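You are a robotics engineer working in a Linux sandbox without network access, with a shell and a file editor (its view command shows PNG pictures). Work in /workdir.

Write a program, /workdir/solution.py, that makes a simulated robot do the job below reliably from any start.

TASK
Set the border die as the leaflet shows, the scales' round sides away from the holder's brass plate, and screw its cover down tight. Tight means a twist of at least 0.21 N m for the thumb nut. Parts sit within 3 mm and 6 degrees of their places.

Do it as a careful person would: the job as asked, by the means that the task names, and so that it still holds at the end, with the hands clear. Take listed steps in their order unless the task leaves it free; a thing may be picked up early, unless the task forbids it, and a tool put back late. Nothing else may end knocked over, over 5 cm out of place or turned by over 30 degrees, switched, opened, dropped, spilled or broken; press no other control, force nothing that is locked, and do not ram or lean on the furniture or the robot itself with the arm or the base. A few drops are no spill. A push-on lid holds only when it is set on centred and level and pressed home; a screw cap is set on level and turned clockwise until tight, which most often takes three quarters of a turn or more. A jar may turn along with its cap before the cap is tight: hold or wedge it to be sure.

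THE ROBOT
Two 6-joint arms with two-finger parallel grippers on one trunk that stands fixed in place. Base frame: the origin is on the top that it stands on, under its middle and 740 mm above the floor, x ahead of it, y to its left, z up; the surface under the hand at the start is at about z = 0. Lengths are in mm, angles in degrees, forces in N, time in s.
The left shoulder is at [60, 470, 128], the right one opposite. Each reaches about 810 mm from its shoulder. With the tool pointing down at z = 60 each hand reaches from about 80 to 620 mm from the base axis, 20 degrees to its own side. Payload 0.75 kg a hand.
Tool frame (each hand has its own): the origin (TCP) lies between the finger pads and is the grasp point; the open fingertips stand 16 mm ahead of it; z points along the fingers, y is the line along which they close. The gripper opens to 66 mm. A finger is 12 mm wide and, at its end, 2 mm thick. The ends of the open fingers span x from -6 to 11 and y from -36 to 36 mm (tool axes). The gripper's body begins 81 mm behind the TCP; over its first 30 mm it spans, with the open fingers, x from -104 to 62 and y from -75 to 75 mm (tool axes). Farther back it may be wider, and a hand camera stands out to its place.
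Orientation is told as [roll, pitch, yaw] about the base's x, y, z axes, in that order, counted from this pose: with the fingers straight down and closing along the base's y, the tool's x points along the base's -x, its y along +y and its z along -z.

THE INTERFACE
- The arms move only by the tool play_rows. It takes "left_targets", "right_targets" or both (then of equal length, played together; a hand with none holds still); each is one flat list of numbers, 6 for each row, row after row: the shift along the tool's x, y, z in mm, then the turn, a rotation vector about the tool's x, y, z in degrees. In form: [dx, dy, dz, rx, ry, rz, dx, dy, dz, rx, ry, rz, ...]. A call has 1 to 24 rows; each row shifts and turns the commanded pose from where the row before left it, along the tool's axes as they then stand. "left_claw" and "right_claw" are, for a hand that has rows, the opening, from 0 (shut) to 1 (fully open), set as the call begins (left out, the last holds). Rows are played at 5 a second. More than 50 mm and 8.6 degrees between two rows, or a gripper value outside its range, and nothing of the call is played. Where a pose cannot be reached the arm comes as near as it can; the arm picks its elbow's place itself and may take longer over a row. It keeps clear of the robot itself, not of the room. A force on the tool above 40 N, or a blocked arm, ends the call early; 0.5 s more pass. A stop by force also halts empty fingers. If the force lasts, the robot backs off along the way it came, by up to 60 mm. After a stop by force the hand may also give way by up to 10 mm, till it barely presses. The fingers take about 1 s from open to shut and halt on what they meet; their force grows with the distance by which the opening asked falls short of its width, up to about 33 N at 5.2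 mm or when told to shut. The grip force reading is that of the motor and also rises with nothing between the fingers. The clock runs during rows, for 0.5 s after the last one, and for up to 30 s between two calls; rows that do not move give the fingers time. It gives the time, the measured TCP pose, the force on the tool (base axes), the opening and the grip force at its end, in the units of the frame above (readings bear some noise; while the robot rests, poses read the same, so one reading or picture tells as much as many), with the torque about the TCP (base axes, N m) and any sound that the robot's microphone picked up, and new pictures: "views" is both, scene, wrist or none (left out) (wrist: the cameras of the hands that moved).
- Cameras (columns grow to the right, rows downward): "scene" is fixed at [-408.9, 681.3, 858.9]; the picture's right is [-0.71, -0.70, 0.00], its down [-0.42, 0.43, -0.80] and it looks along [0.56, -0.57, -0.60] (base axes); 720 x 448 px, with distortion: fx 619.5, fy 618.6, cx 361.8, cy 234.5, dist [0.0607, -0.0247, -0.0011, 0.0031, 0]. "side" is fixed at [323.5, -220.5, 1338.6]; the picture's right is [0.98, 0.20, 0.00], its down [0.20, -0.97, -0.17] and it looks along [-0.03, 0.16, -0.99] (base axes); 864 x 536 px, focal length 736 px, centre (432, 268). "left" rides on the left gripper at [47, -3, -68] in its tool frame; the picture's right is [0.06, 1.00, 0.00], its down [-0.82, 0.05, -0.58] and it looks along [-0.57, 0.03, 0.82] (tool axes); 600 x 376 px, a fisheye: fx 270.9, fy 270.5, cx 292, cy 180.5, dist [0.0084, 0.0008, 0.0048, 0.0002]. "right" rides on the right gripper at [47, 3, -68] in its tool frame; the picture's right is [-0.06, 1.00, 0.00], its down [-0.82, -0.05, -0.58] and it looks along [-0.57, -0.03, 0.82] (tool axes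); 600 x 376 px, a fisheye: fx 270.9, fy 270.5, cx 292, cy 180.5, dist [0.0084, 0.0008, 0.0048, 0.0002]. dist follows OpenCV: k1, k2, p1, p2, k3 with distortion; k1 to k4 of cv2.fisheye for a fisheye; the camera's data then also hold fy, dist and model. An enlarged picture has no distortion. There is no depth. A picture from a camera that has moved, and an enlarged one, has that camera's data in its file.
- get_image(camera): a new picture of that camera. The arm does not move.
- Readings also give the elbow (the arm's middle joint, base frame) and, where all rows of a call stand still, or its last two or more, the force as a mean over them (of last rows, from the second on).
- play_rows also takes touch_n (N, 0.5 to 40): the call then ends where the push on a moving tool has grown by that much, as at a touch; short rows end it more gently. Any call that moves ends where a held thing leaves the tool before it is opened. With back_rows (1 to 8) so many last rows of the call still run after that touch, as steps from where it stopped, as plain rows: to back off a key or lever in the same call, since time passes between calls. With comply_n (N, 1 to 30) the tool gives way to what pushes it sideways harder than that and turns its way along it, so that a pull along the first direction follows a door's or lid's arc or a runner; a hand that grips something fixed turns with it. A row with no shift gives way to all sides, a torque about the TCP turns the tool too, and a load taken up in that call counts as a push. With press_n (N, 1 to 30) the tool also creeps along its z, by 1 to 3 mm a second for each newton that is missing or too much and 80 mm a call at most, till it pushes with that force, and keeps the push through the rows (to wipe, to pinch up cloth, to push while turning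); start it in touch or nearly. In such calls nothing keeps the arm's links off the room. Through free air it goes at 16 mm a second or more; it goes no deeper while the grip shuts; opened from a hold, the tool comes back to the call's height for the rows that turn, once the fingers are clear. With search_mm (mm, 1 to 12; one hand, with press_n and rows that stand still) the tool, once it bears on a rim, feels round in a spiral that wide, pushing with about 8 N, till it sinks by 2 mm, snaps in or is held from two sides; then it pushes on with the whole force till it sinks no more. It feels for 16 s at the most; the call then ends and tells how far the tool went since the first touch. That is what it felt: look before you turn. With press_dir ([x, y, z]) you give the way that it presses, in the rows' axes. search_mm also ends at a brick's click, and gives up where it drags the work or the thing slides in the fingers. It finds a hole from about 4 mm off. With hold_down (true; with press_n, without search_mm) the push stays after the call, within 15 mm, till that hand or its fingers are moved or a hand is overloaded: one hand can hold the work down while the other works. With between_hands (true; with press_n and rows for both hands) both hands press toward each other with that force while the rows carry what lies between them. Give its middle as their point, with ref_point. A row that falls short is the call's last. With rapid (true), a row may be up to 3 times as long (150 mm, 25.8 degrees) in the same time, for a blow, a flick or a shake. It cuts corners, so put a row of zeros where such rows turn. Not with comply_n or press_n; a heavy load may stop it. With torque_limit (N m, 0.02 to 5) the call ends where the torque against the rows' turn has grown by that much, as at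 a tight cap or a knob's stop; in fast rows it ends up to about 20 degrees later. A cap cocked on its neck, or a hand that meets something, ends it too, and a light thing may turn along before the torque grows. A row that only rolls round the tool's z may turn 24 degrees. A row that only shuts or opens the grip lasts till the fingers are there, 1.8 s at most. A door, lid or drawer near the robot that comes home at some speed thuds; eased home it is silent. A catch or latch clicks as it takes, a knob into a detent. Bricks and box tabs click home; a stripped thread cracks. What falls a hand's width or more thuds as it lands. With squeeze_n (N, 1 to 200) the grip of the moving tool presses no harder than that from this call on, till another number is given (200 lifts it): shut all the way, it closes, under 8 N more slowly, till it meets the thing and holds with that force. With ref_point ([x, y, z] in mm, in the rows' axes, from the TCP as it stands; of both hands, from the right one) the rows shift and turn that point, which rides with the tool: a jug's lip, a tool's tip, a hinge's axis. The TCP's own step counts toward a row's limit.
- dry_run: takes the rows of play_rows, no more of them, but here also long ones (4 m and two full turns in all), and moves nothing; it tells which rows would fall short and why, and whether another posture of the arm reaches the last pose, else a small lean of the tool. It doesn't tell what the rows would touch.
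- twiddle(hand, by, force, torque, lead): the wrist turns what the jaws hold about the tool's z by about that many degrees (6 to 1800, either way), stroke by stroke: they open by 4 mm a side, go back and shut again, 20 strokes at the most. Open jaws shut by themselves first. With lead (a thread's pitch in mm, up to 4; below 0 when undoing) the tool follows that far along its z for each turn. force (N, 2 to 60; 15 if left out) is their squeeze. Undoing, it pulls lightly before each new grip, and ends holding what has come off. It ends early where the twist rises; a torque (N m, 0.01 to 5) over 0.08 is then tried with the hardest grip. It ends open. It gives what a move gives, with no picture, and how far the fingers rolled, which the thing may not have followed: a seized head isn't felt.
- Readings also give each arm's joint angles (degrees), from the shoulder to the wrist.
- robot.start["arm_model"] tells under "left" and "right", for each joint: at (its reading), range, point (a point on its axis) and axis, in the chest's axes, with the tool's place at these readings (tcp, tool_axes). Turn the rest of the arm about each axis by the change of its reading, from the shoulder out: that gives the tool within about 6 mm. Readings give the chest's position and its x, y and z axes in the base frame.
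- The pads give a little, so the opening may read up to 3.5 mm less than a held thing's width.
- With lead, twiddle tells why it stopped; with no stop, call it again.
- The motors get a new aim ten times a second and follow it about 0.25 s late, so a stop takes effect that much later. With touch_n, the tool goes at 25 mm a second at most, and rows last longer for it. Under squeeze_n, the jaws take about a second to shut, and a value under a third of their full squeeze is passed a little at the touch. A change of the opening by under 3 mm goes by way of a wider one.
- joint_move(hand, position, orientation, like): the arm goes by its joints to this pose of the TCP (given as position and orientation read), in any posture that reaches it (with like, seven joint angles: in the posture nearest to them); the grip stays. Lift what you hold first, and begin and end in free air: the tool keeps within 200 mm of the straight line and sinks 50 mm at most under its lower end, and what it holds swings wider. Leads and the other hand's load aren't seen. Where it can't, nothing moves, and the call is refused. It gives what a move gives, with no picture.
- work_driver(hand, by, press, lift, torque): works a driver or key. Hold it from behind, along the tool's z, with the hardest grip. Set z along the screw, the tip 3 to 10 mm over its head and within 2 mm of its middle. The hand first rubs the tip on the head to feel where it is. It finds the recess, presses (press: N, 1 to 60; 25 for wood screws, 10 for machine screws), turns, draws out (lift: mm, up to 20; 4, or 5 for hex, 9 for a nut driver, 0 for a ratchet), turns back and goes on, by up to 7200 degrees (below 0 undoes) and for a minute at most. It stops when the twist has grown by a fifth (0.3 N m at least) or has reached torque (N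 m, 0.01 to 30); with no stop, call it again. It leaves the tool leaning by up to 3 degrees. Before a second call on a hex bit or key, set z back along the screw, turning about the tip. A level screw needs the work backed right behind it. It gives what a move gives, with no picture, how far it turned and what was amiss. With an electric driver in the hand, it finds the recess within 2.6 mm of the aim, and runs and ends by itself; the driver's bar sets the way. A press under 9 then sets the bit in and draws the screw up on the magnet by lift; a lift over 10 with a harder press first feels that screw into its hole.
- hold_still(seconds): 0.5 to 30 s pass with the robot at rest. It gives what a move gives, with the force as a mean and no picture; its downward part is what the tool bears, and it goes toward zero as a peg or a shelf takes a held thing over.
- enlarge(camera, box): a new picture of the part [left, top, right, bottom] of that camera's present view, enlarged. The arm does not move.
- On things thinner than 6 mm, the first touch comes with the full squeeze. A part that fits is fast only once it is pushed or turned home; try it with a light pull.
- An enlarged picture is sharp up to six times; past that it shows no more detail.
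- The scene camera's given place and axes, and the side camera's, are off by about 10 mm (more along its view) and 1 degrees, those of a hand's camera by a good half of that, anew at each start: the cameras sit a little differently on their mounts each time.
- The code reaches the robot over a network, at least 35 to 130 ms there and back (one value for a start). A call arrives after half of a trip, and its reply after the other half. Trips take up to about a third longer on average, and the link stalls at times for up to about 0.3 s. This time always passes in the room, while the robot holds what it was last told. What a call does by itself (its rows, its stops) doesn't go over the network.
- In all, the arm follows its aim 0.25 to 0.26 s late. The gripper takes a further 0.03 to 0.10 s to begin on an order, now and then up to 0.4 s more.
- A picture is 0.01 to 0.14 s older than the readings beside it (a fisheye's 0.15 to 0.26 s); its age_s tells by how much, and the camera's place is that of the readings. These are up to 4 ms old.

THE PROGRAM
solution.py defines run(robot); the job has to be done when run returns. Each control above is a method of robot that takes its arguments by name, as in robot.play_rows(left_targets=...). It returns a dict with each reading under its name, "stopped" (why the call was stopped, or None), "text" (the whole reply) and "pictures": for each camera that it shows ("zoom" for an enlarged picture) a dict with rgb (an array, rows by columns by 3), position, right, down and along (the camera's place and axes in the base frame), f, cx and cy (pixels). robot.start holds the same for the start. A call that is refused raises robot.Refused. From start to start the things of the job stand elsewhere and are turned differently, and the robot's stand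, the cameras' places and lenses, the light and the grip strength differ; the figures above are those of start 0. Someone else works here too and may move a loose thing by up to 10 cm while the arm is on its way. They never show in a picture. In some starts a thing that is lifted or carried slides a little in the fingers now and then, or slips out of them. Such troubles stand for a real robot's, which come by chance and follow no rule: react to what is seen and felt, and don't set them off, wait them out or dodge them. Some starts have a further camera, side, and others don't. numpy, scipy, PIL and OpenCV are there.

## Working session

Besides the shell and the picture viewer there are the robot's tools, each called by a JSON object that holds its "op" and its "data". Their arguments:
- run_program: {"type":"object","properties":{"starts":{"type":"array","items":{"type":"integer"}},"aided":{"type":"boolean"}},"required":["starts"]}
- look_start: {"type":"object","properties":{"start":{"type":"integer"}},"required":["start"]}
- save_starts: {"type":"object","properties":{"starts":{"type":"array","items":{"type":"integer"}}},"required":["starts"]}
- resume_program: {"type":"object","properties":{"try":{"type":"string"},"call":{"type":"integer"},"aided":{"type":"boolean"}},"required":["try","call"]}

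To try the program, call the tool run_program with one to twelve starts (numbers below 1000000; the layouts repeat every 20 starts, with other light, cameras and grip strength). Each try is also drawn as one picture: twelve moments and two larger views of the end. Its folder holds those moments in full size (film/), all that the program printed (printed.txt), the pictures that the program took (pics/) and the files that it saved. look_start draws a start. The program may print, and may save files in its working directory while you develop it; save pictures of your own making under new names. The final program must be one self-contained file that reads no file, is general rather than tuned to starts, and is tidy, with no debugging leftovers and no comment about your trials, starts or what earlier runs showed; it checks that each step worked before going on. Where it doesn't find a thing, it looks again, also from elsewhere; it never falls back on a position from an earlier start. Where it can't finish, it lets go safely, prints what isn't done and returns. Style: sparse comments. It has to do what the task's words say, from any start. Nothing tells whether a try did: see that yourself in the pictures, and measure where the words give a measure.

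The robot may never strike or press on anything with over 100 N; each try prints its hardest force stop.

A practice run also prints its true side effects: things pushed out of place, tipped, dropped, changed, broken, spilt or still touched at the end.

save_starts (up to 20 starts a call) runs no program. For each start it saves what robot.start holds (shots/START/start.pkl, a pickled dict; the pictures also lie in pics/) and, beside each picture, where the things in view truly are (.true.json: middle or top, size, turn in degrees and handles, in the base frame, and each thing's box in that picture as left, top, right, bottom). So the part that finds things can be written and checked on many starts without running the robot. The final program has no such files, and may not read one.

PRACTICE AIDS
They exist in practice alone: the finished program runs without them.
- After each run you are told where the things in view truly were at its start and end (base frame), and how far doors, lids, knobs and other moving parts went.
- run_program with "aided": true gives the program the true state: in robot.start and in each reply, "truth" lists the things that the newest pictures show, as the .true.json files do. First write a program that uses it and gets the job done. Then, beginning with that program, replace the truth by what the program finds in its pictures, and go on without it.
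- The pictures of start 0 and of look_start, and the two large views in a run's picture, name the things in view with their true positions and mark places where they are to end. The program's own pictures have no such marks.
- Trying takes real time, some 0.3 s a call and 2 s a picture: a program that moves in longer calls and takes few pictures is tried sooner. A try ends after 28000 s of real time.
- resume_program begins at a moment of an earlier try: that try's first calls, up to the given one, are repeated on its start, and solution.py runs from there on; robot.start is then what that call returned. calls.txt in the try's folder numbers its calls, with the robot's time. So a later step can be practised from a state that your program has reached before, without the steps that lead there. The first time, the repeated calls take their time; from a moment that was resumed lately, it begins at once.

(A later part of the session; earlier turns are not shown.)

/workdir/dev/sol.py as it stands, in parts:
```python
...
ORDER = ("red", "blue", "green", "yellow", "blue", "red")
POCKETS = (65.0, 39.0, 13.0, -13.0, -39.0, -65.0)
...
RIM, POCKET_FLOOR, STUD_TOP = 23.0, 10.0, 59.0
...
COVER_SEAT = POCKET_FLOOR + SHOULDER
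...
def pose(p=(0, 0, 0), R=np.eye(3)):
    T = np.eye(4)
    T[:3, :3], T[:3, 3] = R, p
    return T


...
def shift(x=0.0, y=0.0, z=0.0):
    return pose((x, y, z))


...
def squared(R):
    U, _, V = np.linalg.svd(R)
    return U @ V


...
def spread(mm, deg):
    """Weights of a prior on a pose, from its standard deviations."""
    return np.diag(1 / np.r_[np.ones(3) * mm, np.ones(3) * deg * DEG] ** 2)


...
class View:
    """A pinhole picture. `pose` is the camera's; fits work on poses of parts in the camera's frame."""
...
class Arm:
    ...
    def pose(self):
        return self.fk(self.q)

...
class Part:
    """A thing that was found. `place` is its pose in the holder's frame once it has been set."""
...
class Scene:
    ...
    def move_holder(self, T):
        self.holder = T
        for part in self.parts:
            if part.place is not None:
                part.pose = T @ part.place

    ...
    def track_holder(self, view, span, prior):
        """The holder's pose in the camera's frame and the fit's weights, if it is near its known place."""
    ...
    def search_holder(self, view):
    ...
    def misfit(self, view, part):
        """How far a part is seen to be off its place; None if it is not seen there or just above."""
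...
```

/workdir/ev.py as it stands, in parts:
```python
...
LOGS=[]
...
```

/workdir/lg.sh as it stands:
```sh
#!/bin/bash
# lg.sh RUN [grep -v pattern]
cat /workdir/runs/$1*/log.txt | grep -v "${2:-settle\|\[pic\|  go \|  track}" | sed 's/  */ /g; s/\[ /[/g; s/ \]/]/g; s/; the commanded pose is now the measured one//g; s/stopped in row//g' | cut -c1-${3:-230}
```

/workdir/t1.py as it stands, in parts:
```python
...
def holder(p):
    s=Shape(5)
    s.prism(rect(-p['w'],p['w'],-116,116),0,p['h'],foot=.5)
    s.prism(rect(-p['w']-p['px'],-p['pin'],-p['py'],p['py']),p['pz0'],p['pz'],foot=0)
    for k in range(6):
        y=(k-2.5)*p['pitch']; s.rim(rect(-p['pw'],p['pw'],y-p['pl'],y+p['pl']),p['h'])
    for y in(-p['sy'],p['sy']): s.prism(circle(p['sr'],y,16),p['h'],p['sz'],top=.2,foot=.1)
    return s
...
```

```bash
cd /workdir; cp dev/final_030.py solution.py; ./lg.sh 031_start93 "settle\|\[pic\|  track\|twist\|found\| go " | sed -n '/setting_the_cover/,/running_the/p' | cut -c1-140; grep -n "TROUBLE\|stopped" runs/031_start121/log.txt | cut -c1-150
```

```text
== checkpoint setting_the_cover 279 cpu 47.21
plan nut left 1.3 0 True [297.94 125.06 60.07] 0.0
 look nut 0.78 [-0.29 -0.76 1.49] 0.0 0.0
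plan nut left 0.1 0 True [297.94 125.06 60.07] 0.0
 held 0.67 17 [0.25 -0.21 0.35 -0.46 0.03 -0.35] [0.21 -0.65 18.03]
 grip 28.9 27.8
 held 0.68 17 [0.09 -0.01 0.07 -0.18 0.41 -0.02] [0.45 -0.01 18.22]
 held 0.81 2 [0.08 -0.11 -0.22 0.25 0.13 -0.01] [0.54 -0.15 18.]
 holder [-0.76 0.13 0.57 0.12 0.2 -0.21]
 depth [-1.84 0.28 -9.39 -0.1 0.04 -0.17] [-1.0, 4.2, -2.6]
 depth [-1.83 0.28 0.61 -0.1 0.04 -0.17] [-2.9, 3.1, -0.6]
 holder [0.49 0.14 -0.22 0.2 -0.11 0.39]
SITS nut 0.92 [-0. 0.17 -0.19 -0.2 -0.19 -0.01] 0.99
 holder [0. -0.12 -0.04 0.18 -0.1 0.01]
 stroke 47.46 [0.63 -0.72 -0.47] [-0.03, 0.04, 0.1] 28.9
 stroke 46.32 [-0.01 -0.33 -0.99] [0.14, -0.1, 0.06] 29.2
 stroke 45.17 [-0. -0.34 -1.49] [0.23, -0.03, 0.09] 28.9
 stroke 44.03 [-0.21 0.05 -1.99] [0.0, -0.16, 0.08] 28.9
 stroke 42.89 [0.02 -0.25 -2.17] [-0.02, -0.03, 0.07] 29.2
 stroke 41.75 [0.11 -0.43 -2.39] [0.0, 0.13, 0.08] 28.9
 holder [-0.36 0.32 -0.21 0.49 -0.01 -0.21]
SITS nut 0.78 [-0.23 0.14 0.43 -0.21 -0.35 -0.02] 0.99
plan nut right 1.3 0 True [295.61 -70.45 60.17] 0.0
 look nut 0.58 [-1.03 0.25 2.9] 0.0 0.0
plan nut right 0.1 0 True [295.61 -70.45 60.17] 0.0
 held 0.75 17 [-1.15 -0.36 2.72 0.07 0.73 0.32] [-1.06 0.19 20.71]
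 held 0.79 17 [-0.18 0.2 -0.05 0.2 0.72 0.31] [-0.33 0.32 17.29]
 grip 28.9 27.9
 held 0.85 2 [0.21 -0.1 -0.45 0.07 0.82 0.01] [-0.05 -0.03 16.96]
 held 0.86 2 [-0.05 0.06 0.11 -0.07 0.39 0.] [-0.06 0.03 17.08]
 holder [0.77 -0.59 0.34 0.29 0.29 0.01]
 depth [-0.82 -0.11 -10.16 -0.1 0. -0.24] [-2.2, -0.7, 3.3]
 depth [-0.98 -0.02 0.14 0.09 0.31 -0.22] [0.0, 0.2, 5.5]
 holder [0.36 0.01 0. 0.06 -0.01 -0.]
SITS nut 0.98 [-0.03 -0.12 -0.5 0.33 0.25 0.06] 0.99
 holder [-0. 0.01 -0.01 0.05 0. -0.]
 stroke 47.46 [-0.45 -0.65 -1.24] [-0.01, -0.2, 0.08] 28.9
 stroke 46.31 [-0.54 -0.55 -1.13] [-0.06, -0.04, 0.08] 28.9
 stroke 45.17 [-0.54 -0.16 -1.74] [0.05, -0.08, 0.11] 29.2
 stroke 44.03 [-0.44 -0.36 -2.24] [0.05, -0.04, 0.11] 28.9
 stroke 42.89 [-0.45 0.56 -2.43] [-0.04, 0.03, 0.12] 28.9
 stroke 41.74 [-0.65 -0.15 -1.93] [0.17, -0.12, 0.08] 29.2
 holder [-0.65 -0.38 0.14 0.37 0.16 -0.11]
SITS nut 0.96 [0.09 -0.01 -0.48 0.09 0.36 0.01] 0.99
== checkpoint running_the_nuts_down 400 cpu 53.73
159:  [108 stopped: stopped in row 10 (right hand): the held thing left the tool; the commanded pose is now the measured one]
160:TROUBLE a part slipped out of the fingers
207:  [140 stopped: stopped in row 9 (right hand): the held thing left the tool; the commanded pose is now the measured one]
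208:TROUBLE a part slipped out of the fingers
248:  [166 stopped: stopped in row 5 (right hand): the force on the tool changed by as much as was asked; the commanded pose now lies on the row's lin
249:  [167 stopped: stopped in row 5 (right hand): the force on the tool changed by as much as was asked; the commanded pose now lies on the row's lin
497:  [359 stopped: stopped in row 12 (left hand): the force on the tool changed by as much as was asked; the commanded pose now lies on the row's lin
```

```bash
cd /workdir && cat > t72.py <<'EOF'
from ev import *
import json
from PIL import Image
def load(run,n):
    p='runs/%s/pics/%03d_zoom'%(run,n); d=json.load(open(p+'.json')); rgb=np.array(Image.open(p+'.png').convert('RGB'))
    return View(rgb,d['f'],(d['cx']-.5,d['cy']-.5),pose(d['position'],squared(np.transpose([d[k] for k in('right','down','along')]))))
for n in (328,368,372,376,385):
    v=load('030_start93',n); sc=Scene(); sc.holder=shift(294,30,12)
    for k,y in zip(ORDER,POCKETS): p=Part(k,np.eye(4),1); p.place=shift(0,y,POCKET_FLOOR); sc.parts.append(p)
    p=Part('cover',np.eye(4),1); p.place=shift(z=COVER_SEAT); sc.parts.append(p)
    nut=Part('nut',np.eye(4),1); nut.place=shift(0,98,48.6 if n==328 else 41.75); sc.parts.append(nut); sc.move_holder(sc.holder)
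    seen=sc.track_holder(v,40,spread(10,3)) or sc.search_holder(v)
    if not seen: print(n,'no holder'); continue
    v.pose=sc.holder@inv(seen[0]); seen=sc.track_holder(v,12,spread([10,10,1],[.5,.5,3])); v.pose=sc.holder@inv(seen[0])
    LOGS.clear(); sc.misfit(v,nut); sc.misfit(v,p); print(n,*LOGS,sep='\n  ')
EOF
python3 t72.py; grep joint_move runs/030_start121/calls.txt | tr '\n' ' '; ls runs/030_start121/film
```

```text
328
  ('SITS', 'nut', np.float64(0.8307100880208578), array([-0.29,  0.02,  2.57,  0.47, -0.41, -0.02]), 0.9887640449438202)
  ('SITS', 'cover', np.float64(0.9094814924710772), array([ 0.31, -0.46,  2.82,  0.57, -0.  , -0.35]), 0.2852760736196319)
368 no holder
372
  ('SITS', 'nut', np.float64(0.8008769241341407), array([-0.1 ,  0.18,  1.23,  0.08, -0.05,  0.  ]), 0.989247311827957)
  ('SITS', 'cover', np.float64(0.9495450584224066), array([ 0.58, -0.15, -0.63, -0.18, -0.18, -0.06]), 0.5537190082644629)
376 no holder
385
  ('SITS', 'nut', 0.0, array([-2.92, -3.16, -1.89, -0.  , -0.  ,  0.  ]), 0.0)
  ('SITS', 'cover', np.float64(0.8431935815320505), array([ 0.17, -0.16, -0.41,  0.1 , -0.62,  0.24]), 0.45799457994579945)
1 0.8 s joint_move 3 6.4 s joint_move 8 16.3 s joint_move 10 20.6 s joint_move 69 155.7 s joint_move 148 362.2 s joint_move 196 486.8 s joint_move 00_0s.png
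01_35s.png
02_97s.png
03_156s.png
04_233s.png
05_324s.png
06_542s.png
07_754s.png
08_938s.png
09_1103s.png
10_1362s.png
11_1524s.png
```

View /workdir/runs/030_start121/film.png

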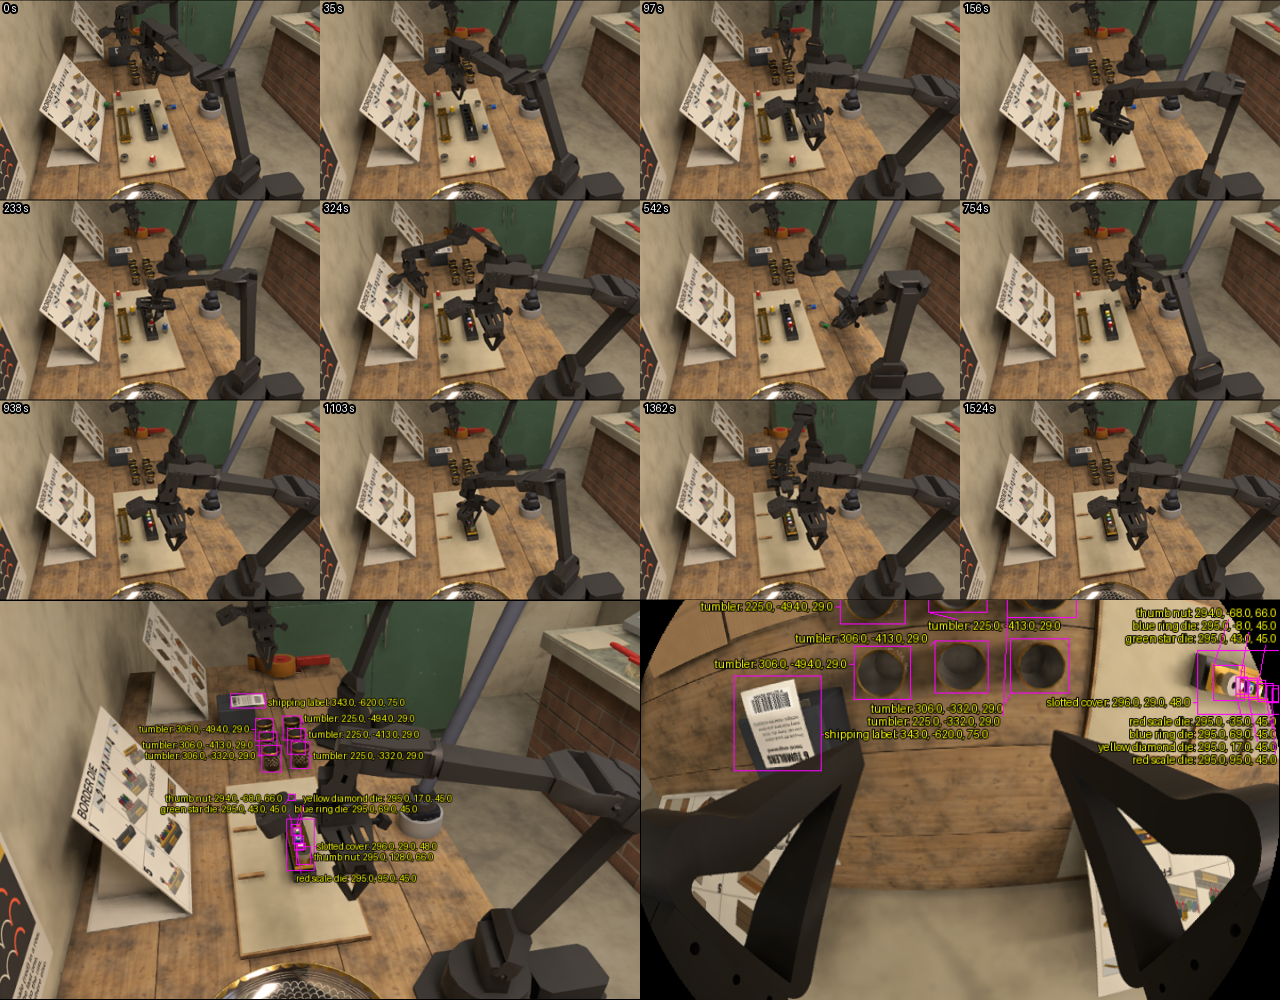

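```bash
cd /workdir; cmp solution.py dev/final_030.py && echo same; wc -l solution.py src/*.py; diff -r src src_030 && echo srcsame
```

```text
same
  1931 solution.py
   312 src/p1.py
   243 src/p2.py
   244 src/p3.py
   368 src/p4.py
   174 src/p5.py
   623 src/p6.py
  3895 total
srcsame
```

```bash
cd /workdir; cat src/p6.py
```

```text
# ---------------------------------------------------------------- the job

def grid(*axes):
    return np.stack(np.meshgrid(*axes), -1).reshape(-1, len(axes))


# Starts for the fit of a part in the fingers, round after round: along x, along z, degrees about y.
NUDGES = grid([0], [0, 5], [0]), grid([0], [0, 5], [-25, -15, -7, 7, 15, 25]), grid([0], [0], [-8, 0, 8])
COVER_NUDGES = grid([-6, -3, 0, 3, 6], [-1, 2.5, 6], [-5, 0, 5]), grid([-3, 0, 3], [-1.5, 0, 1.5], [-1.5, 0, 1.5])
STROKE = 165 * DEG  # the wrist rolls this far to either side
TWIRL = NUT_TOP + 6  # the tool's height over the cover at which the fingertips pass above the dies
TIGHT = 0.21  # N m


class Job:
    def __init__(self, robot):
        self.robot, self.scene, self.sightings = robot, Scene(), []
        self.setbacks = Trouble, robot.Refused, ValueError, cv2.error  # the last two come from degenerate fits
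        self.arms = [Arm(robot, "left"), Arm(robot, "right")]
        self.out = list(self.arms)  # the arms that are not parked
        self.arm, self.part, self.held = self.arms[0], None, None  # the working arm, its load and its hold on it
        self.nuts = {}

    # ------------------------------------------------------------ getting about

    def travel(self, arm, goal, claw=None):
        for other in [a for a in self.out if a is not arm]:
            self.park(other)
        self.arm, self.out = arm, [arm]
        self.go(arm, goal, claw)

    def park(self, arm):
        self.go(arm, arm.ik(pose([290, 420 * arm.side, 270], DOWN)), claw=66)
        self.out = [a for a in self.out if a is not arm]

    def go(self, arm, goal, claw=None):
        """Takes the lowest way to a posture that keeps the hand and its load clear of all things."""
        if goal is None:
            raise Trouble("a pose is out of reach")
        if not arm.synced:
            arm.sync()
        points, solids = hand_points(max(arm.width, claw or 0)), self.scene.obstacles(without=self.part)
        if self.part:
            points = np.r_[points, apply(self.held, self.part.shape.table[::3, :3])]

        def gap(q):
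            return clearance(solids, apply(arm.fk(q), points))

        def shortfall(path):
            legs = list(zip([arm.q, *path], path))
            wanted = min(gap(arm.q), 20) - 2, 18, min(gap(goal), 20) - 2
            return max(min(wanted[0] + 60 * t * (k > 0) + 99 * (k > 1), wanted[1],
                           wanted[2] + 60 * (1 - t) * (k < len(legs) - 1) + 99 * (k < len(legs) - 2))
                       - gap(a + (b - a) * t) for k, (a, b) in enumerate(legs)
                       for t in np.linspace(0, 1, int(abs(b - a).max() / (4 * DEG)) + 3)[1:])

        ends = [(q, apply(arm.fk(q), points)[:, 2].min()) for q in (arm.q, goal)]
        heights = [0] * int(norm(arm.fk(goal)[:2, 3] - arm.pose[:2, 3]) < 30) + [76, 92, 110, 140, 180]
        paths = [[arm.raised(q, height - z) for q, z in ends] + [goal] for height in heights]
        paths += [[p[0], arm.ik(pose([230, 250 * arm.side, 240], DOWN)), *p[1:]] for p in paths[-5::2]]
        path = next((p for p in paths if shortfall(p) <= 0), None) or min(paths, key=shortfall)
        log("  go", arm.name, [i for i, p in enumerate(paths) if p is path], shortfall(path), arm.fk(goal)[:3, 3])
        arm.follow(path, 25 if self.part else 35, claw=claw)

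    def vantage(self, arm, point, distance, yaw=0.0, lean=(0, 0)):
        """Joint angles from which the camera sees a point just above the fingertips."""
        outward, solids = unit((point - arm.pivots[1]) * [1, 1, 0]), self.scene.obstacles()
        ways = [(extra, spin) for extra in (0, 8, 16, 24, 32) for spin in (0, 20, -20, 45, -45, 90, -90, 180)]
        for extra, spin in sorted(ways, key=lambda w: w[0] + abs(w[1]) / 2):
            R = rot(np.cross(outward, EZ) * extra * DEG) @ rot([*lean, 0]) @ rot((yaw + spin * DEG) * EZ) @ DOWN
            T = pose(point - R @ (arm.mount[:3, 3] + [-0.03 * distance, 0, distance]), R)
            q = arm.ik(T)
            if q is not None and clearance(solids, apply(T, hand_points(66))) > 15:
                return q
        return None

    def look_from(self, arm, q, box=WIDE):
        self.travel(arm, q, claw=66)
        return arm.picture(box)

    # ------------------------------------------------------------ calibration

    def find_mount(self, arm):
        """Where the camera really sits, from its view of the open fingers."""
        view, fingers = arm.picture(WHOLE, masked=False), finger_shape(arm.width)
        given = inv(arm.given_mount)
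        tries = sorted((view.slide(fingers, shift(z=z) @ given, 70) for z in range(-36, 37, 2)), key=lambda s: -s[0])
        fits = [view.fit(fingers, T, spread(8, 0.6), expected=given) for _, T in tries[:3]]
        T, quality, _ = max(fits, key=lambda f: f[1])
        log("mount", arm.name, quality, inv(T)[:3, 3])
        if quality > 0.8:
            arm.mount = arm.finger_mount = inv(T)
        return quality > 0.8

    def calibrate_arm(self, arm):
        scene, mounted, seen = self.scene, False, None
        for x, y in ((300, 70), (320, 0), (240, 140), (380, 180), (220, 0), (300, 260)):
            self.travel(arm, self.vantage(arm, np.array([x, y * arm.side, 30]), 250), claw=66)
            mounted = mounted or self.find_mount(arm)
            view = arm.picture(WIDE)
            seen = scene.search_holder(view) if mounted else None
            if seen:
                break
        if not seen:
            raise Trouble("the holder was not found")
        board = view.colour(apply(seen[0], [[x, y, 0] for x in (-60, -45, 45, 60) for y in range(-110, 111, 20)]))
        arm.gains = BOARD_COLOUR / board / (BOARD_COLOUR / board).max()
        if scene.holder is None:
            scene.holder = level(view.pose @ seen[0])
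        self.sight(view, seen)
        for y, distance, yaw, lean in ((20, 200, 25, (0, 0)), (30, 160, -50, (0, 14)), (40, 150, -10, (-16, -12)),
                                       (10, 190, 60, (10, -18)), (30, 150, 95, (0, 0))):
            point = apply(scene.holder, [0, y * arm.side, RIM])
            q = self.vantage(arm, point, distance, yaw * DEG, np.array(lean) * [arm.side, 1] * DEG)
            if q is not None:
                view = self.look_from(arm, q, WIDE if distance < 170 else MIDDLE)
                self.sight(view, scene.track_holder(view, 30, spread(10, 3)) or scene.search_holder(view))

    def sight(self, view, seen):
        if seen:
            self.sightings.append((view.arm, view.read, *seen))
            self.scene.holder = calibrate(self.arms, self.sightings, self.scene.holder)

    # ------------------------------------------------------------ finding the parts

    def survey(self):
        """Looks the bench over until all loose parts are found, or no view is left."""
        scene, views = self.scene, []
        for spots, distance, yaw in ((((390, 70), (215, 70), (215, 240), (405, 240)), 270, 0),
                                     (((440, 130), (300, 30), (150, 30), (140, 200), (300, 330), (460, 350)), 230, 30),
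                                     (((450, 40), (330, 160), (130, 120), (130, 340), (300, 450)), 230, -40)):
            for arm in sorted(self.arms, key=lambda a: a not in self.out):
                for x, y in spots:
                    point = np.array([x, y * arm.side + np.clip(scene.holder[1, 3], -70, 70), 20])
                    q = self.vantage(arm, point, distance, yaw * arm.side * DEG)
                    if q is not None:
                        views.append(self.look_from(arm, q))
                        keep("survey", vdump(views[-1]))
            nearest = min(views, key=lambda v: norm(v.project(scene.holder[:3, 3]) - [300, 200]))
            self.locate_holder(nearest, strict=False)
            if scene.board is None:
                scene.map_out(views)
            missing = scene.take_stock(views)
            if not missing:
                return
            log("missing", missing)
        if scene.ghosts:
            scene.ghosts = []
            scene.take_stock(views)

    def locate_holder(self, view, strict=True):
        """The holder's pose as this view has it."""
        seen = self.scene.track_holder(view, 12, spread([10, 10, 1], [0.5, 0.5, 3])) or self.scene.search_holder(view)
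        if seen:
            log("  holder", untwist(inv(self.scene.holder) @ view.pose @ seen[0]) / [1, 1, 1, DEG, DEG, DEG])
            self.scene.move_holder(level(view.pose @ seen[0]))
        elif strict:
            raise Trouble("the holder is not where it was")
        return self.scene.holder

    def look_at(self, arm, part):
        """Takes a close look at a loose part and corrects its pose; returns whether it was about as thought."""
        scene = self.scene
        view = arm.picture(WIDE if part.kind == "cover" else MIDDLE)
        found = [scene.track(view, part), *scene.find(view, part.kind, part.middle)]
        found = [p for p in found if p.quality > LEAST[part.kind] - 0.1 and not any(
            norm(p.middle - other.middle) < min(15, norm(p.middle - part.middle)) for other in scene.parts)]
        if not found:
            scene.ghosts += [(part.kind, part.middle)] * int(part.quality < LEAST[part.kind] + 0.12)
            raise Trouble(f"the {part.kind} part is not where it was")
        best = max(found, key=lambda p: p.quality - norm(p.middle - part.middle) / 300)
        log("  look", part.kind, best.quality, best.middle - part.middle, tilt(best.pose) / DEG, heading(best.pose) / DEG)
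        moved_by, part.pose = norm(best.middle - part.middle), best.pose
        return moved_by < 9

    # ------------------------------------------------------------ handling

    def in_hand(self, part, held, view=None):
        """The part's pose in the tool's frame, as the camera sees it now; None if it is not there."""
        arm, long, fits = self.arm, part.kind == "cover", []
        view = view or arm.picture(WIDE if long else NEAR)
        scale = view.f / apply(inv(arm.mount) @ held, part.shape.middle)[2]
        best = held
        for nudges in COVER_NUDGES if long else NUDGES:
            best, prior = clamped(part, best) if part is self.part else (best, spread(3, 3))
            for x, z, lean in nudges:
                start = inv(arm.mount) @ PADS @ shift(x, 0, z) @ turn(lean * DEG * EY) @ inv(PADS) @ best
                T = start if long else view.slide(part.shape, start, int(4 * scale))[1]
                T, quality, _ = view.fit(part.shape, T, prior, np.r_[reaches(scale), 1], expected=start)
                if part.kind in HUES:
                    quality = np.sqrt(quality * view.paint(part.kind, T))
                    T = shift(*-0.015 * apply(T, part.shape.middle)) @ T  # shiny, rounded edges show a die too small
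                change = untwist(inv(PADS) @ arm.mount @ T @ inv(held) @ PADS)
                fits.append((quality - abs(change[0]) / 100 - abs(change[4]) / (140 * DEG), arm.mount @ T))
            quality, best = max(fits, key=lambda f: f[0])
            if quality > 0.8 and not long:
                break
        log("  held", quality, len(fits), untwist(inv(PADS) @ best @ inv(held) @ PADS) / [1, 1, 1, DEG, DEG, DEG], apply(best, part.shape.middle))
        return best if quality > (0.45 if part.kind in HUES else 0.4) else None

    def check_hold(self, view=None):
        arm, part = self.arm, self.part
        held = self.in_hand(part, self.held, view) if self.gripping() else None
        if held is None:
            raise Trouble(f"the {part.kind} part does not sit in the fingers as it should")
        self.held, part.pose = held, arm.pose @ held

    def gripping(self):
        return self.part and self.arm.width > 10

    def approach(self, part, goals):
        """Plans a move and brings the hand to its standoff, looking and planning anew until the two agree."""
        sure = False
        for _ in range(6):
            move = Planner(self.scene, self.arms, part, goals).best()
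            log("plan", part.kind, move.arm.name, move.cost, move.grip.lean, move.final, move.target[:3, 3], tilt(move.target) / DEG)
            standoff = part.pose @ move.grip.pose @ shift(z=-STANDOFF)
            way = untwist(inv(move.arm.pose) @ standoff)
            if sure and norm(way[:3]) < 35 and norm(way[3:]) < 20 * DEG:
                return move
            with self.scene.trying(part.pose @ move.grip.pose):
                self.travel(move.arm, move.arm.ik(standoff), claw=move.grip.width + 24)
                sure = self.look_at(move.arm, part)
        raise Trouble(f"the {part.kind} part looks different from every side")

    def pick(self, part, grip):
        arm, tool = self.arm, part.pose @ grip.pose
        arm.glide([tool @ shift(z=-32)], 12, 0.5, claw=grip.width + 13)
        arm.settle(tool @ shift(z=-32), 2.0, 3.0)
        arm.feel_to(tool, 8)
        for _ in range(2):
            arm.settle(tool, 0.7 if grip.final and part.kind == "nut" else 1.5, 1.5)
            held = self.in_hand(part, inv(arm.pose) @ part.pose)
            if held is None:
                break
            error = apply(arm.pose @ held, part.shape.middle) - part.middle
            part.pose = shift(*error) @ part.pose
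            tool = part.pose @ grip.pose
            if norm(error) < 1.5:
                break
        arm.grip(0)
        log("  grip", arm.width, arm.reply[arm.name + "_gripper_force"])
        if not -4.5 < arm.width - grip.width < 3:
            raise Trouble(f"the {part.kind} part was not gripped squarely")
        self.part, self.held = part, inv(arm.pose) @ part.pose
        self.held[1, 3] -= apply(self.held, grip.pose[:3, 3])[1]
        arm.glide([shift(z=30) @ arm.pose], 10, 1.0)
        self.check_hold()

    def release(self, room=14):
        arm, self.part = self.arm, None
        arm.grip(min(arm.width + room, 66))
        self.back_off(arm.pose @ shift(z=-STANDOFF + 4))

    def back_off(self, goal):
        arm = self.arm
        if arm.solve(goal, arm.q) is None:
            arm.follow([arm.raised(arm.q, 40)], 10, 0.0)
        else:
            arm.glide([goal], 10)

    def holding(self, where):
        """The tool's pose that brings the held part to a pose."""
        return where @ inv(self.held)

    def set_down(self, target=None):
        """Sets the held part down at a pose, or on any free spot if its hold does not allow that one."""
        arm, part = self.arm, self.part
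        for _ in range(3):
            planner = Planner(self.scene, self.arms, part, [arm.pose @ self.held])
            if target is None or planner.effort(arm, self.holding(target), arm.width) == np.inf:
                target = planner.refuge(arm, self.held)
            elif norm(untwist(inv(arm.pose) @ self.holding(shift(z=28) @ target))[:3]) < 20:
                break
            self.travel(arm, arm.ik(self.holding(shift(z=28) @ target)))
            held = self.in_hand(part, self.held) if self.gripping() else None
            self.held = self.held if held is None else held
< truncated lines 280-303 >
...uble(f"no {kind} part was found")
        part = min(loose, key=lambda p: norm(p.middle - goals[0][:3, 3]))
        for _ in range(5):
            move = self.approach(part, goals)
            with scene.trying(part.pose @ move.grip.pose):
                self.pick(part, move.grip)
            if move.final:
                return inv(scene.holder) @ move.target
            self.set_down(move.target)
        raise Trouble(f"the {kind} part could not be stood up within reach")

    # ------------------------------------------------------------ assembling

    def at(self, local):
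        """The tool's pose that brings the held part to a pose in the holder's frame."""
        return self.holding(self.scene.holder @ local)

    def depth(self, local):
        """How far the held part is below a pose in the holder's frame."""
        error = untwist(inv(self.scene.holder @ local) @ self.arm.pose @ self.held)
        log("  depth", error / [1, 1, 1, DEG, DEG, DEG], self.arm.reply[self.arm.name + "_force"])
        return (self.scene.holder @ local)[2, 3] - (self.arm.pose @ self.held)[2, 3]

    def hover(self, local):
        """Takes the held part to a pose over the holder, and measures both anew."""
        arm, scene = self.arm, self.scene
        for _ in range(3):
            before = scene.holder
            if self.at(local)[2, 2] > -np.cos(38 * DEG):
                raise Trouble(f"the {self.part.kind} part has turned in the fingers")
            self.travel(arm, arm.ik(self.at(local)))
            view = arm.picture(WIDE)
            self.check_hold(view if self.part.kind == "cover" else None)
            self.locate_holder(view)
            if norm(apply(scene.holder, local[:3, 3]) - apply(before, local[:3, 3])) < 8:
                return
        raise Trouble("the holder does not stay in its place")

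    def slip_in(self, place, corner):
        """Sinks one corner of a leaning die into the pocket, slides it into the pocket's corner and stands it up."""
        arm, floor = self.arm, RIM - POCKET_FLOOR

        def leaning(beyond, depth, lean):
            return (shift(*place[:3, 3] + (10 + beyond) * corner + (floor - depth) * EZ)
                    @ turn(np.cross(EZ, corner) * lean * DEG) @ pose(-10 * corner, place[:3, :3]))

        def within_reach():
            extremes = leaning(-3.5, -12, 11), leaning(-3.5, 5, 11), leaning(4, 5, 11), place
            return all(arm.ik(self.at(T)) is not None for T in extremes)

        if within_reach():
            self.hover(leaning(-3.5, -8, 11))
        if not within_reach():
            return False
        arm.settle(self.at(leaning(-3.5, -4, 11)), 1.5, 2.0, self.held[:3, 3], 4)
        arm.glide([self.at(leaning(-3.5, 3.5, 11))], 3, 0.5)
        self.depth(leaning(0, 0, 11))
        arm.glide([self.at(leaning(4, 5, 11))], 1.5)
        self.depth(leaning(0, 0, 11))
        arm.glide([self.at(leaning(3, 8, 9)), self.at(leaning(1.5, 10.5, 5))], 2)
        if self.depth(leaning(0, 5, 5)) > 0:
            arm.glide([self.at(leaning(0.5, floor, 1.5)), self.at(leaning(0, floor + 3.5, 0))], 2)
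            if self.depth(place) > -2.5:
                return True
        arm.glide([shift(z=self.depth(place) + floor + 8) @ arm.pose], 6)
        return False

    def feel_on(self, top, swing):
        """Slides the held part lightly round on the studs' tops until it sinks over them."""
        arm = self.arm
        arm.settle(self.at(shift(z=3) @ top), 0.7, 1.5, self.held[:3, 3], 6)
        for reach in (0, 2.5, 4):
            self.circle(top, [2.5] * (40 if reach else 1), reach, swing)
            arm.glide([self.at(shift(z=-11) @ top)], 2)
            if self.depth(top) > 5.2:
                return True
            arm.glide([self.at(shift(z=2) @ top)], 4)
        arm.glide([self.at(shift(z=10) @ top)], 6)
        return False

    def circle(self, top, depths, reach, swing):
        """Moves the held part along a spiral that widens and closes again, swinging it a little too."""
        t = (np.arange(len(depths)) + 1) / len(depths)
        self.arm.glide([self.at(shift(r * np.cos(k * 0.6), r * np.sin(k * 0.6), -depth) @ top
                                @ turn(swing * r * np.sin(k * 0.95) * EZ))
                        for k, (r, depth) in enumerate(zip(reach * np.minimum(t / 0.85, (1 - t) / 0.15), depths))], 4)

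    def leave(self, place, room=14):
        """Lets the part go at its place, and checks by sight that it sits there."""
        part, scene = self.part, self.scene
        part.place, part.pose = place, scene.holder @ place
        self.release(room)
        view = self.arm.picture(WIDE)
        self.locate_holder(view)
        if not scene.sits(view, part) and self.inspect([part]):
            part.place = None
            raise Trouble(f"the {part.kind} part does not sit in its place")

    def set_die(self, pocket):
        kind = ORDER[pocket]
        place = self.fetch(kind, shift(0, POCKETS[pocket], POCKET_FLOOR), [0] if kind == "red" else range(0, 360, 90))
        lean = -self.at(place)[:3, 2] + 0.1 * unit(self.at(place)[:3, 3] - self.arm.pivots[1])
        ways = sorted(corners(square(2), 0), key=lambda corner: lean @ self.scene.holder[:3, :3] @ corner)
        if not any(self.slip_in(place, ways[k]) for k in (0, 1, 0, 2)):
            raise Trouble(f"the {kind} die did not go into its pocket")
        self.leave(place)

    def set_cover(self):
        place = self.fetch("cover", shift(z=COVER_SEAT), (0, 180))
        top = shift(z=STUD_TOP - place[2, 3]) @ place
        for _ in range(3):
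            self.hover(shift(-48, 0, 10) @ top)
            self.arm.glide([self.at(shift(z=8) @ top)], 10, 0.5)
            if self.feel_on(top, 0.25 * DEG):
                break
        else:
            raise Trouble("the cover did not go onto the studs")
        self.circle(top, np.linspace(11, STUD_TOP - place[2, 3] + 3, 12), 1.0, 0.25 * DEG)
        self.depth(place)
        self.leave(place)

    def set_nut(self, stud):
        place = self.fetch("nut", shift(0, STUDS[stud], NUT_SEAT + THREAD), range(0, 360, 30))
        arm, nut, top = self.arm, self.part, shift(z=STUD_TOP - place[2, 3]) @ place
        for _ in range(3):
            self.hover(shift(z=9) @ top)
            if self.feel_on(top, 0):
                break
        else:
            raise Trouble("a nut did not go onto its stud")
        arm.glide([self.at(shift(z=-2) @ place)], 2)
        self.depth(place)
        self.leave(place, 11)
        self.nuts[stud] = nut, arm

    def around(self, nut, height=TWIRL):
        """The tool's pose, turned as it is now, with its origin on a nut's stud at a height over the cover."""
        point = apply(self.scene.holder, [*nut.place[:2, 3], NUT_SEAT + height])
        return pose(point, rot(heading(self.arm.pose @ pose(R=DOWN)) * EZ) @ DOWN)

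    def above(self, nut):
        """The tool's pose over a nut from which the camera sees it and the holder."""
        inward = unit((self.scene.holder[:3, 3] - nut.pose[:3, 3]) * [1, 1, 0])
        return pose(nut.pose[:3, 3] + (NUT_TOP + 50) * EZ, np.c_[inward, np.cross(inward, EZ), -EZ])

    def reach_for(self, stud):
        """Brings the open fingers down around a nut, one on each side of the holder."""
        nut, arm = self.nuts[stud]
        for _ in range(4):
            way = untwist(inv(arm.pose) @ self.above(nut))
            if norm(way[:3]) > 12 or norm(way[3:]) > 10 * DEG:
                self.travel(arm, arm.ik(self.above(nut)), claw=41)
            before = nut.middle
            self.locate_holder(arm.picture(WIDE))
            if norm(nut.middle - before) < 8:
                break
        near = self.around(nut, nut.place[2, 3] - NUT_SEAT + NUT_TOP + 21)
        arm.glide([near], 10, 0.5, claw=41)
        arm.settle(near, 2.0, 2.5)
        arm.feel_to(self.around(nut), 5)
        return nut, arm

    def grip_nut(self, nut, height):
        arm = self.arm
        arm.settle(self.around(nut, height), 1.1, 1.8, rounds=4)
        arm.grip(0)
        if abs(arm.width - GRIPS["nut"][0].width) > 2.5:
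            raise Trouble("a nut is not between the fingers")

    def off_centre(self, nut):
        return norm((self.arm.pose[:3, 3] - nut.pose[:3, 3])[:2])

    def run_down(self, stud):
        """Screws a nut down to just above the cover, which would tip if it were pressed at one end alone."""
        nut, arm = self.reach_for(stud)
        while (left := (nut.place[2, 3] - NUT_SEAT) / PITCH * 2 * np.pi) > 45 * DEG:
            arm.roll(-STROKE, 23 * DEG)
            self.grip_nut(nut, TWIRL)
            stopped = arm.roll(min(left - STROKE, STROKE), 16 * DEG, torque_limit=0.1)
            nut.place = shift(z=-PITCH * (arm.rolled + STROKE) / (2 * np.pi)) @ nut.place
            nut.pose = self.scene.holder @ nut.place
            log("  stroke", nut.place[2, 3], arm.pose[:3, 3] - self.around(nut)[:3, 3], arm.reply[arm.name + "_torque"], arm.width)
            if self.off_centre(nut) > 4:
                raise Trouble("a nut worked its way out of the fingers")
            arm.grip(41)
            if stopped and left < 2 * STROKE:
                break
            if stopped:
                raise Trouble("a nut does not run freely")
        self.withdraw(nut)
        view = arm.picture(WIDE)
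        self.locate_holder(view)
        error = self.scene.misfit(view, nut)
        if error is not None and error[2] > 2:
            nut.place = shift(z=error[2] - 0.5) @ nut.place
            raise Trouble("a nut did not go down its stud")

    def withdraw(self, nut):
        if not self.arm.synced:
            self.arm.sync()
        self.arm.glide([self.around(nut, TWIRL + 30)], 10, 0.5)
        if (q := self.arm.ik(self.above(nut))) is not None:
            self.arm.follow([q])

    def tighten(self, stud):
        """Turns a nut in short strokes until it takes the twist; returns how far the fingers went round."""
        nut, arm = self.reach_for(stud)
        across, twists = (arm.rolled + np.pi / 2) % np.pi - np.pi / 2, []

        def tight():
            """The readings are noisy, and they stop rising once the fingers slip."""
            hard = sorted(t for t in twists if t > 0.7 * TIGHT)
            return len(hard) > 3 and hard[-4] > (1.3 if len(hard) < 16 else 1.05) * TIGHT

        while not tight() and len(twists) < 80:
            arm.roll(across - 37 * DEG, 23 * DEG)
            arm.idle.append(arm.strain(across - 30 * DEG))
            self.grip_nut(nut, TWIRL - 6)
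            for angle in range(-20, 31, 10):
                twists.append(arm.strain(across + angle * DEG) - np.median(arm.idle))
                log("  twist", len(twists), twists[-1], np.median(arm.idle), (arm.aim - arm.read)[5] / DEG, self.off_centre(nut), arm.reply[arm.name + "_gripper_force"])
                if tight() or self.off_centre(nut) > 2.5:
                    break
            arm.grip(41)
        if not tight():
            raise Trouble("a nut could not be made tight")
        nut.place = shift(0, STUDS[stud], NUT_SEAT - 0.5)
        self.withdraw(nut)
        return 10 * len(twists)

    def tighten_both(self):
        """Takes the nuts in turn, since the one eases the other, until one is found still tight."""
        for k in range(4):
            if self.attempt(self.tighten, 1 - k % 2) <= 160 and k > 1:
                return

    def inspect(self, doubtful=None):
        """Looks the holder over from several sides; returns the parts that are not seen in their places."""
        scene = self.scene
        doubtful = doubtful or [part for part in scene.parts if part.place is not None]
        for arm in sorted(self.arms, key=lambda a: a not in self.out):
            for y, yaw in ((50, 0), (-50, 0), (50, 40), (-50, -40)):
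                q = self.vantage(arm, apply(scene.holder, [0, y * arm.side, 40]), 150, yaw * DEG)
                if doubtful and q is not None:
                    view = self.look_from(arm, q)
                    self.locate_holder(view)
                    doubtful = [part for part in doubtful if not scene.sits(view, part)]
        return doubtful

    def set_dies(self):
        for _ in range(3):
            for pocket, y in enumerate(POCKETS):
                if not any(p.place is not None and abs(p.place[1, 3] - y) < 5 for p in self.scene.parts):
                    self.attempt(self.set_die, pocket)
                    checkpoint(self, "die%d" % pocket)
            doubtful = self.inspect()
            if not doubtful:
                return
            log("DOUBT", [p.kind for p in doubtful])
            for part in doubtful:
                part.place = None
        raise Trouble("a die does not sit in its pocket")

    def set_nuts(self):
        for stud in range(2):
            self.attempt(self.set_nut, stud)
            self.attempt(self.run_down, stud)

    def check_all(self):
        doubtful = self.inspect()
        if doubtful:
            raise Trouble("not seen in its place: " + ", ".join(part.kind for part in doubtful))

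    def prepare(self):
        for arm in self.arms:
            self.park(arm)
            arm.measure_friction()
        for arm in self.arms:
            self.attempt(self.calibrate_arm, arm)
        log("calibrated", [a.offset / DEG for a in self.arms], self.scene.holder[:3, 3])
        self.attempt(self.survey)

    def attempt(self, step, *arguments):
        """Does a step; after trouble, frees the hand, looks the bench over and tries again."""
        for tries in range(8):
            try:
                if tries and self.scene.board is not None:
                    self.put_away()
                    self.survey()
                return step(*arguments)
            except self.setbacks as trouble:
                log("TROUBLE", trouble, *([] if isinstance(trouble, Trouble) else [__import__("traceback").format_exc()]))
                last = trouble
        raise last

    def stand_clear(self):
        if self.part or self.arm.reply[self.arm.name + "_gripper_force"] > 3:
            self.put_away()
        for arm in list(self.out):
            self.park(arm)


def run(robot):
    robot = Log(robot)
    job = Job(robot)
    steps = {"finding the parts": job.prepare, "setting the dies": job.set_dies,
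             "setting the cover": lambda: job.attempt(job.set_cover), "running the nuts down": job.set_nuts,
             "tightening the nuts": job.tighten_both, "the last check": job.check_all}
    try:
        for name, step in list(steps.items()):
            step()
            del steps[name]
            checkpoint(job, name.replace(" ", "_"))
        print("The border die is set and both nuts are tight.")
    except job.setbacks as trouble:
        print(f"Stopped: {trouble}. Not done: {', '.join(steps)}.")
        log("STOPPED", trouble)
    try:
        job.stand_clear()
    except job.setbacks as trouble:
        print(f"The hands could not be taken clear: {trouble}.")
```

```bash
cd /workdir; grep -n "def misfit" -A32 src/p4.py; grep -n "def sits" -A14 src/p4.py; sed -n 1,25p src/p1.py; sed -n 278,306p src/p6.py; cat ed.py; cat strip.py; cat lint.py; cat build.sh
```

```text
152:    def misfit(self, view, part):
153-        """How far a part is seen to be off its place; None if it is not seen there or just above."""
154-        expected, others = inv(view.pose) @ part.pose, self.occluders(view, part.middle, part.kind)
155-        fits = []
156-        for height in (0, 3.5, 7, 13):
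157-            start = expected @ shift(z=height)
158-            _, T = view.slide(part.shape, start, 4, others)
159-            T, quality, _ = view.fit(part.shape, T, spread([0.7, 0.7, 3], 1.5), others=others, expected=start)
160-            fits.append((quality - height / 150, T))
161-        quality, T = max(fits, key=lambda f: f[0])
162-        if part.kind in HUES:
163-            T = view.spin(part.kind, T, others)
164-            quality = np.sqrt(max(quality, 0) * view.paint(part.kind, T, others))
165-        log("SITS", part.kind, quality, untwist(inv(expected) @ T) / [1, 1, 1, DEG, DEG, DEG], view.in_sight(part.shape, T, others))
166-        return untwist(inv(expected) @ T) if quality > 0.5 else None
167-
168-    def sits(self, view, part):
169-        error = self.misfit(view, part)
170-        return error is not None and norm(error[:3]) < 2.8 and norm(error[3:]) < 5 * DEG
171-
172-    def map_out(self, views):
173-        """Finds the board and the leaflet's foot in a mosaic of the views."""
174-        X = np.stack(np.meshgrid(np.arange(60, 620, 2.0), np.arange(-520, 520, 2.0), 5, indexing="ij"), -1)[:, :, 0]
175-        votes = np.zeros((3, *X.shape[:2]))
176-        for view in views:
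177-            u = view.project(X)
178-            h, s, v = cv2.split(cv2.remap(view.hsv, u.astype(np.float32), None, cv2.INTER_NEAREST))
179-            weight = view.shows(u.reshape(-1, 2)).reshape(h.shape) / norm(X - view.pose[:3, 3], axis=2) ** 6
180-            board = (abs(h - 52) < 13) & (s > 0.2) & (s < 0.52)
181-            paper = (s < 0.17) & (v > 0.8 * np.median(v[board & (weight > 0)] if board.any() else v))
182-            votes += weight * np.array([board, paper, ~board & ~paper])
183-        board, paper = (cv2.morphologyEx((votes[k] > 0.5 * votes.sum(0)).astype(np.uint8), cv2.MORPH_OPEN,
184-                                         np.ones(size)) for k, size in ((0, (11, 11)), (1, (2, 5))))
168:    def sits(self, view, part):
169-        error = self.misfit(view, part)
170-        return error is not None and norm(error[:3]) < 2.8 and norm(error[3:]) < 5 * DEG
171-
172-    def map_out(self, views):
173-        """Finds the board and the leaflet's foot in a mosaic of the views."""
174-        X = np.stack(np.meshgrid(np.arange(60, 620, 2.0), np.arange(-520, 520, 2.0), 5, indexing="ij"), -1)[:, :, 0]
175-        votes = np.zeros((3, *X.shape[:2]))
176-        for view in views:
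177-            u = view.project(X)
178-            h, s, v = cv2.split(cv2.remap(view.hsv, u.astype(np.float32), None, cv2.INTER_NEAREST))
179-            weight = view.shows(u.reshape(-1, 2)).reshape(h.shape) / norm(X - view.pose[:3, 3], axis=2) ** 6
180-            board = (abs(h - 52) < 13) & (s > 0.2) & (s < 0.52)
181-            paper = (s < 0.17) & (v > 0.8 * np.median(v[board & (weight > 0)] if board.any() else v))
182-            votes += weight * np.array([board, paper, ~board & ~paper])
"""Sets the border die: six dies into the holder, the cover over them, both thumb nuts tight.

All measuring is done with the hand cameras, by fitting edge models of the parts to enlarged
pictures. Views of the holder calibrate each arm. Lengths are in mm, angles in radians, and
poses are 4 x 4 matrices.
"""
from contextlib import contextmanager, suppress
from functools import cached_property
from itertools import product

import cv2
import numpy as np
from numpy.linalg import inv, norm
from scipy.spatial.transform import Rotation

DEG = np.pi / 180
EX, EY, EZ = np.eye(3)
DOWN = np.diag([-1.0, 1.0, -1.0])

# The holder's frame: origin on the board under its middle, x away from the brass plate.
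ORDER = ("red", "blue", "green", "yellow", "blue", "red")
POCKETS = (65.0, 39.0, 13.0, -13.0, -39.0, -65.0)
STUDS = (98.0, -98.0)
BOARD_TOP = 12.0
RIM, POCKET_FLOOR, STUD_TOP = 23.0, 10.0, 59.0
            held = self.in_hand(part, self.held) if self.gripping() else None
            self.held = self.held if held is None else held
        with self.scene.trying(self.holding(target)):
            arm.glide([self.holding(shift(z=8) @ target)], 8, 0.5)
            arm.settle(self.holding(shift(z=8) @ target), 3.0, 2.0)
            arm.glide([self.holding(shift(z=-3) @ target)], 3)
        log("  down", untwist(inv(target) @ arm.pose @ self.held) / [1, 1, 1, DEG, DEG, DEG])
        part.pose = Part(part.kind, arm.pose @ self.held, 1).pose
        self.release()

    def put_away(self):
        """Frees the working hand: what it still holds is set down on a free spot."""
        arm = self.arm
        if not self.gripping():
            self.release(12 * (arm.reply[arm.name + "_gripper_force"] > 3))
            return
        self.back_off(shift(z=max(5, 80 - self.part.middle[2])) @ arm.pose)
        self.set_down()

    def fetch(self, kind, place, turns):
        """Picks up a part with a grip that can take it to its place; returns that place, turned to suit."""
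        scene = self.scene
        goals = [scene.holder @ place @ turn(a * DEG * EZ) for a in turns]
        loose = [p for p in scene.parts if p.kind == kind and p.place is None]
        if not loose:
            raise Trouble(f"no {kind} part was found")
        part = min(loose, key=lambda p: norm(p.middle - goals[0][:3, 3]))
        for _ in range(5):
            move = self.approach(part, goals)
def sub(p,*pairs):
    s=open(p).read()
    for a,b in pairs:
        assert s.count(a)==1,(p,a,s.count(a))
        s=s.replace(a,b)
    open(p,'w').write(s)
# makes the final file from src/
import re,glob,sys
s=''.join(open(f).read() for f in sorted(glob.glob('src/p?.py')))
s=s.replace('''        error = untwist(inv(self.scene.holder @ local) @ self.arm.pose @ self.held)\n''','')
out=[l for l in s.splitlines(True) if not re.match(r'\s*(log\(|keep\(|checkpoint\(|robot = Log\(|self\.depth\()',l)]
s=''.join(out); compile(s,'x','exec')
for i,l in enumerate(s.splitlines()):
    if len(l)>120: print('long',i+1,len(l))
open(sys.argv[1] if len(sys.argv)>1 else 'dev/final.py','w').write(s)
import ast,re,sys,collections
s=open('dev/final.py').read(); t=ast.parse(s); words=collections.Counter(re.findall(r'[A-Za-z_]\w*',s))
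for n in ast.walk(t):
    if isinstance(n,(ast.FunctionDef,ast.ClassDef)) and words[n.name]<2 and not n.name.startswith('__'): print('unused def',n.name)
    if isinstance(n,ast.FunctionDef):
        st={x.id for x in ast.walk(n) if isinstance(x,ast.Name) and isinstance(x.ctx,ast.Store)}|{a.arg for a in n.args.args}
        ld={x.id for x in ast.walk(n) if isinstance(x,ast.Name) and isinstance(x.ctx,ast.Load)}
        for v in st-ld-{'_','self'}: print('unused',n.name,v)
for n in t.body:
    if isinstance(n,ast.Assign):
        for x in ast.walk(n.targets[0]):
            if isinstance(x,ast.Name) and words[x.id]<2: print('unused const',x.id)
at=collections.Counter((x.attr,type(x.ctx).__name__) for x in ast.walk(t) if isinstance(x,ast.Attribute))
print([a for a,c in at if c=='Store' and (a,'Load') not in at])
print([w for w in ('log','keep','open','truth','pickle','checkpoint','Log') if re.search(r'\b%s\('%w,s.replace('np.log(','')) or w=='truth' and w in s])
#!/bin/bash
# build.sh [experiment file]: joins the parts into solution.py
cd /workdir; cat src/p?.py dev/hook.py > dev/sol.py; cat dev/sol.py $1 > solution.py; python3 -m py_compile solution.py
```

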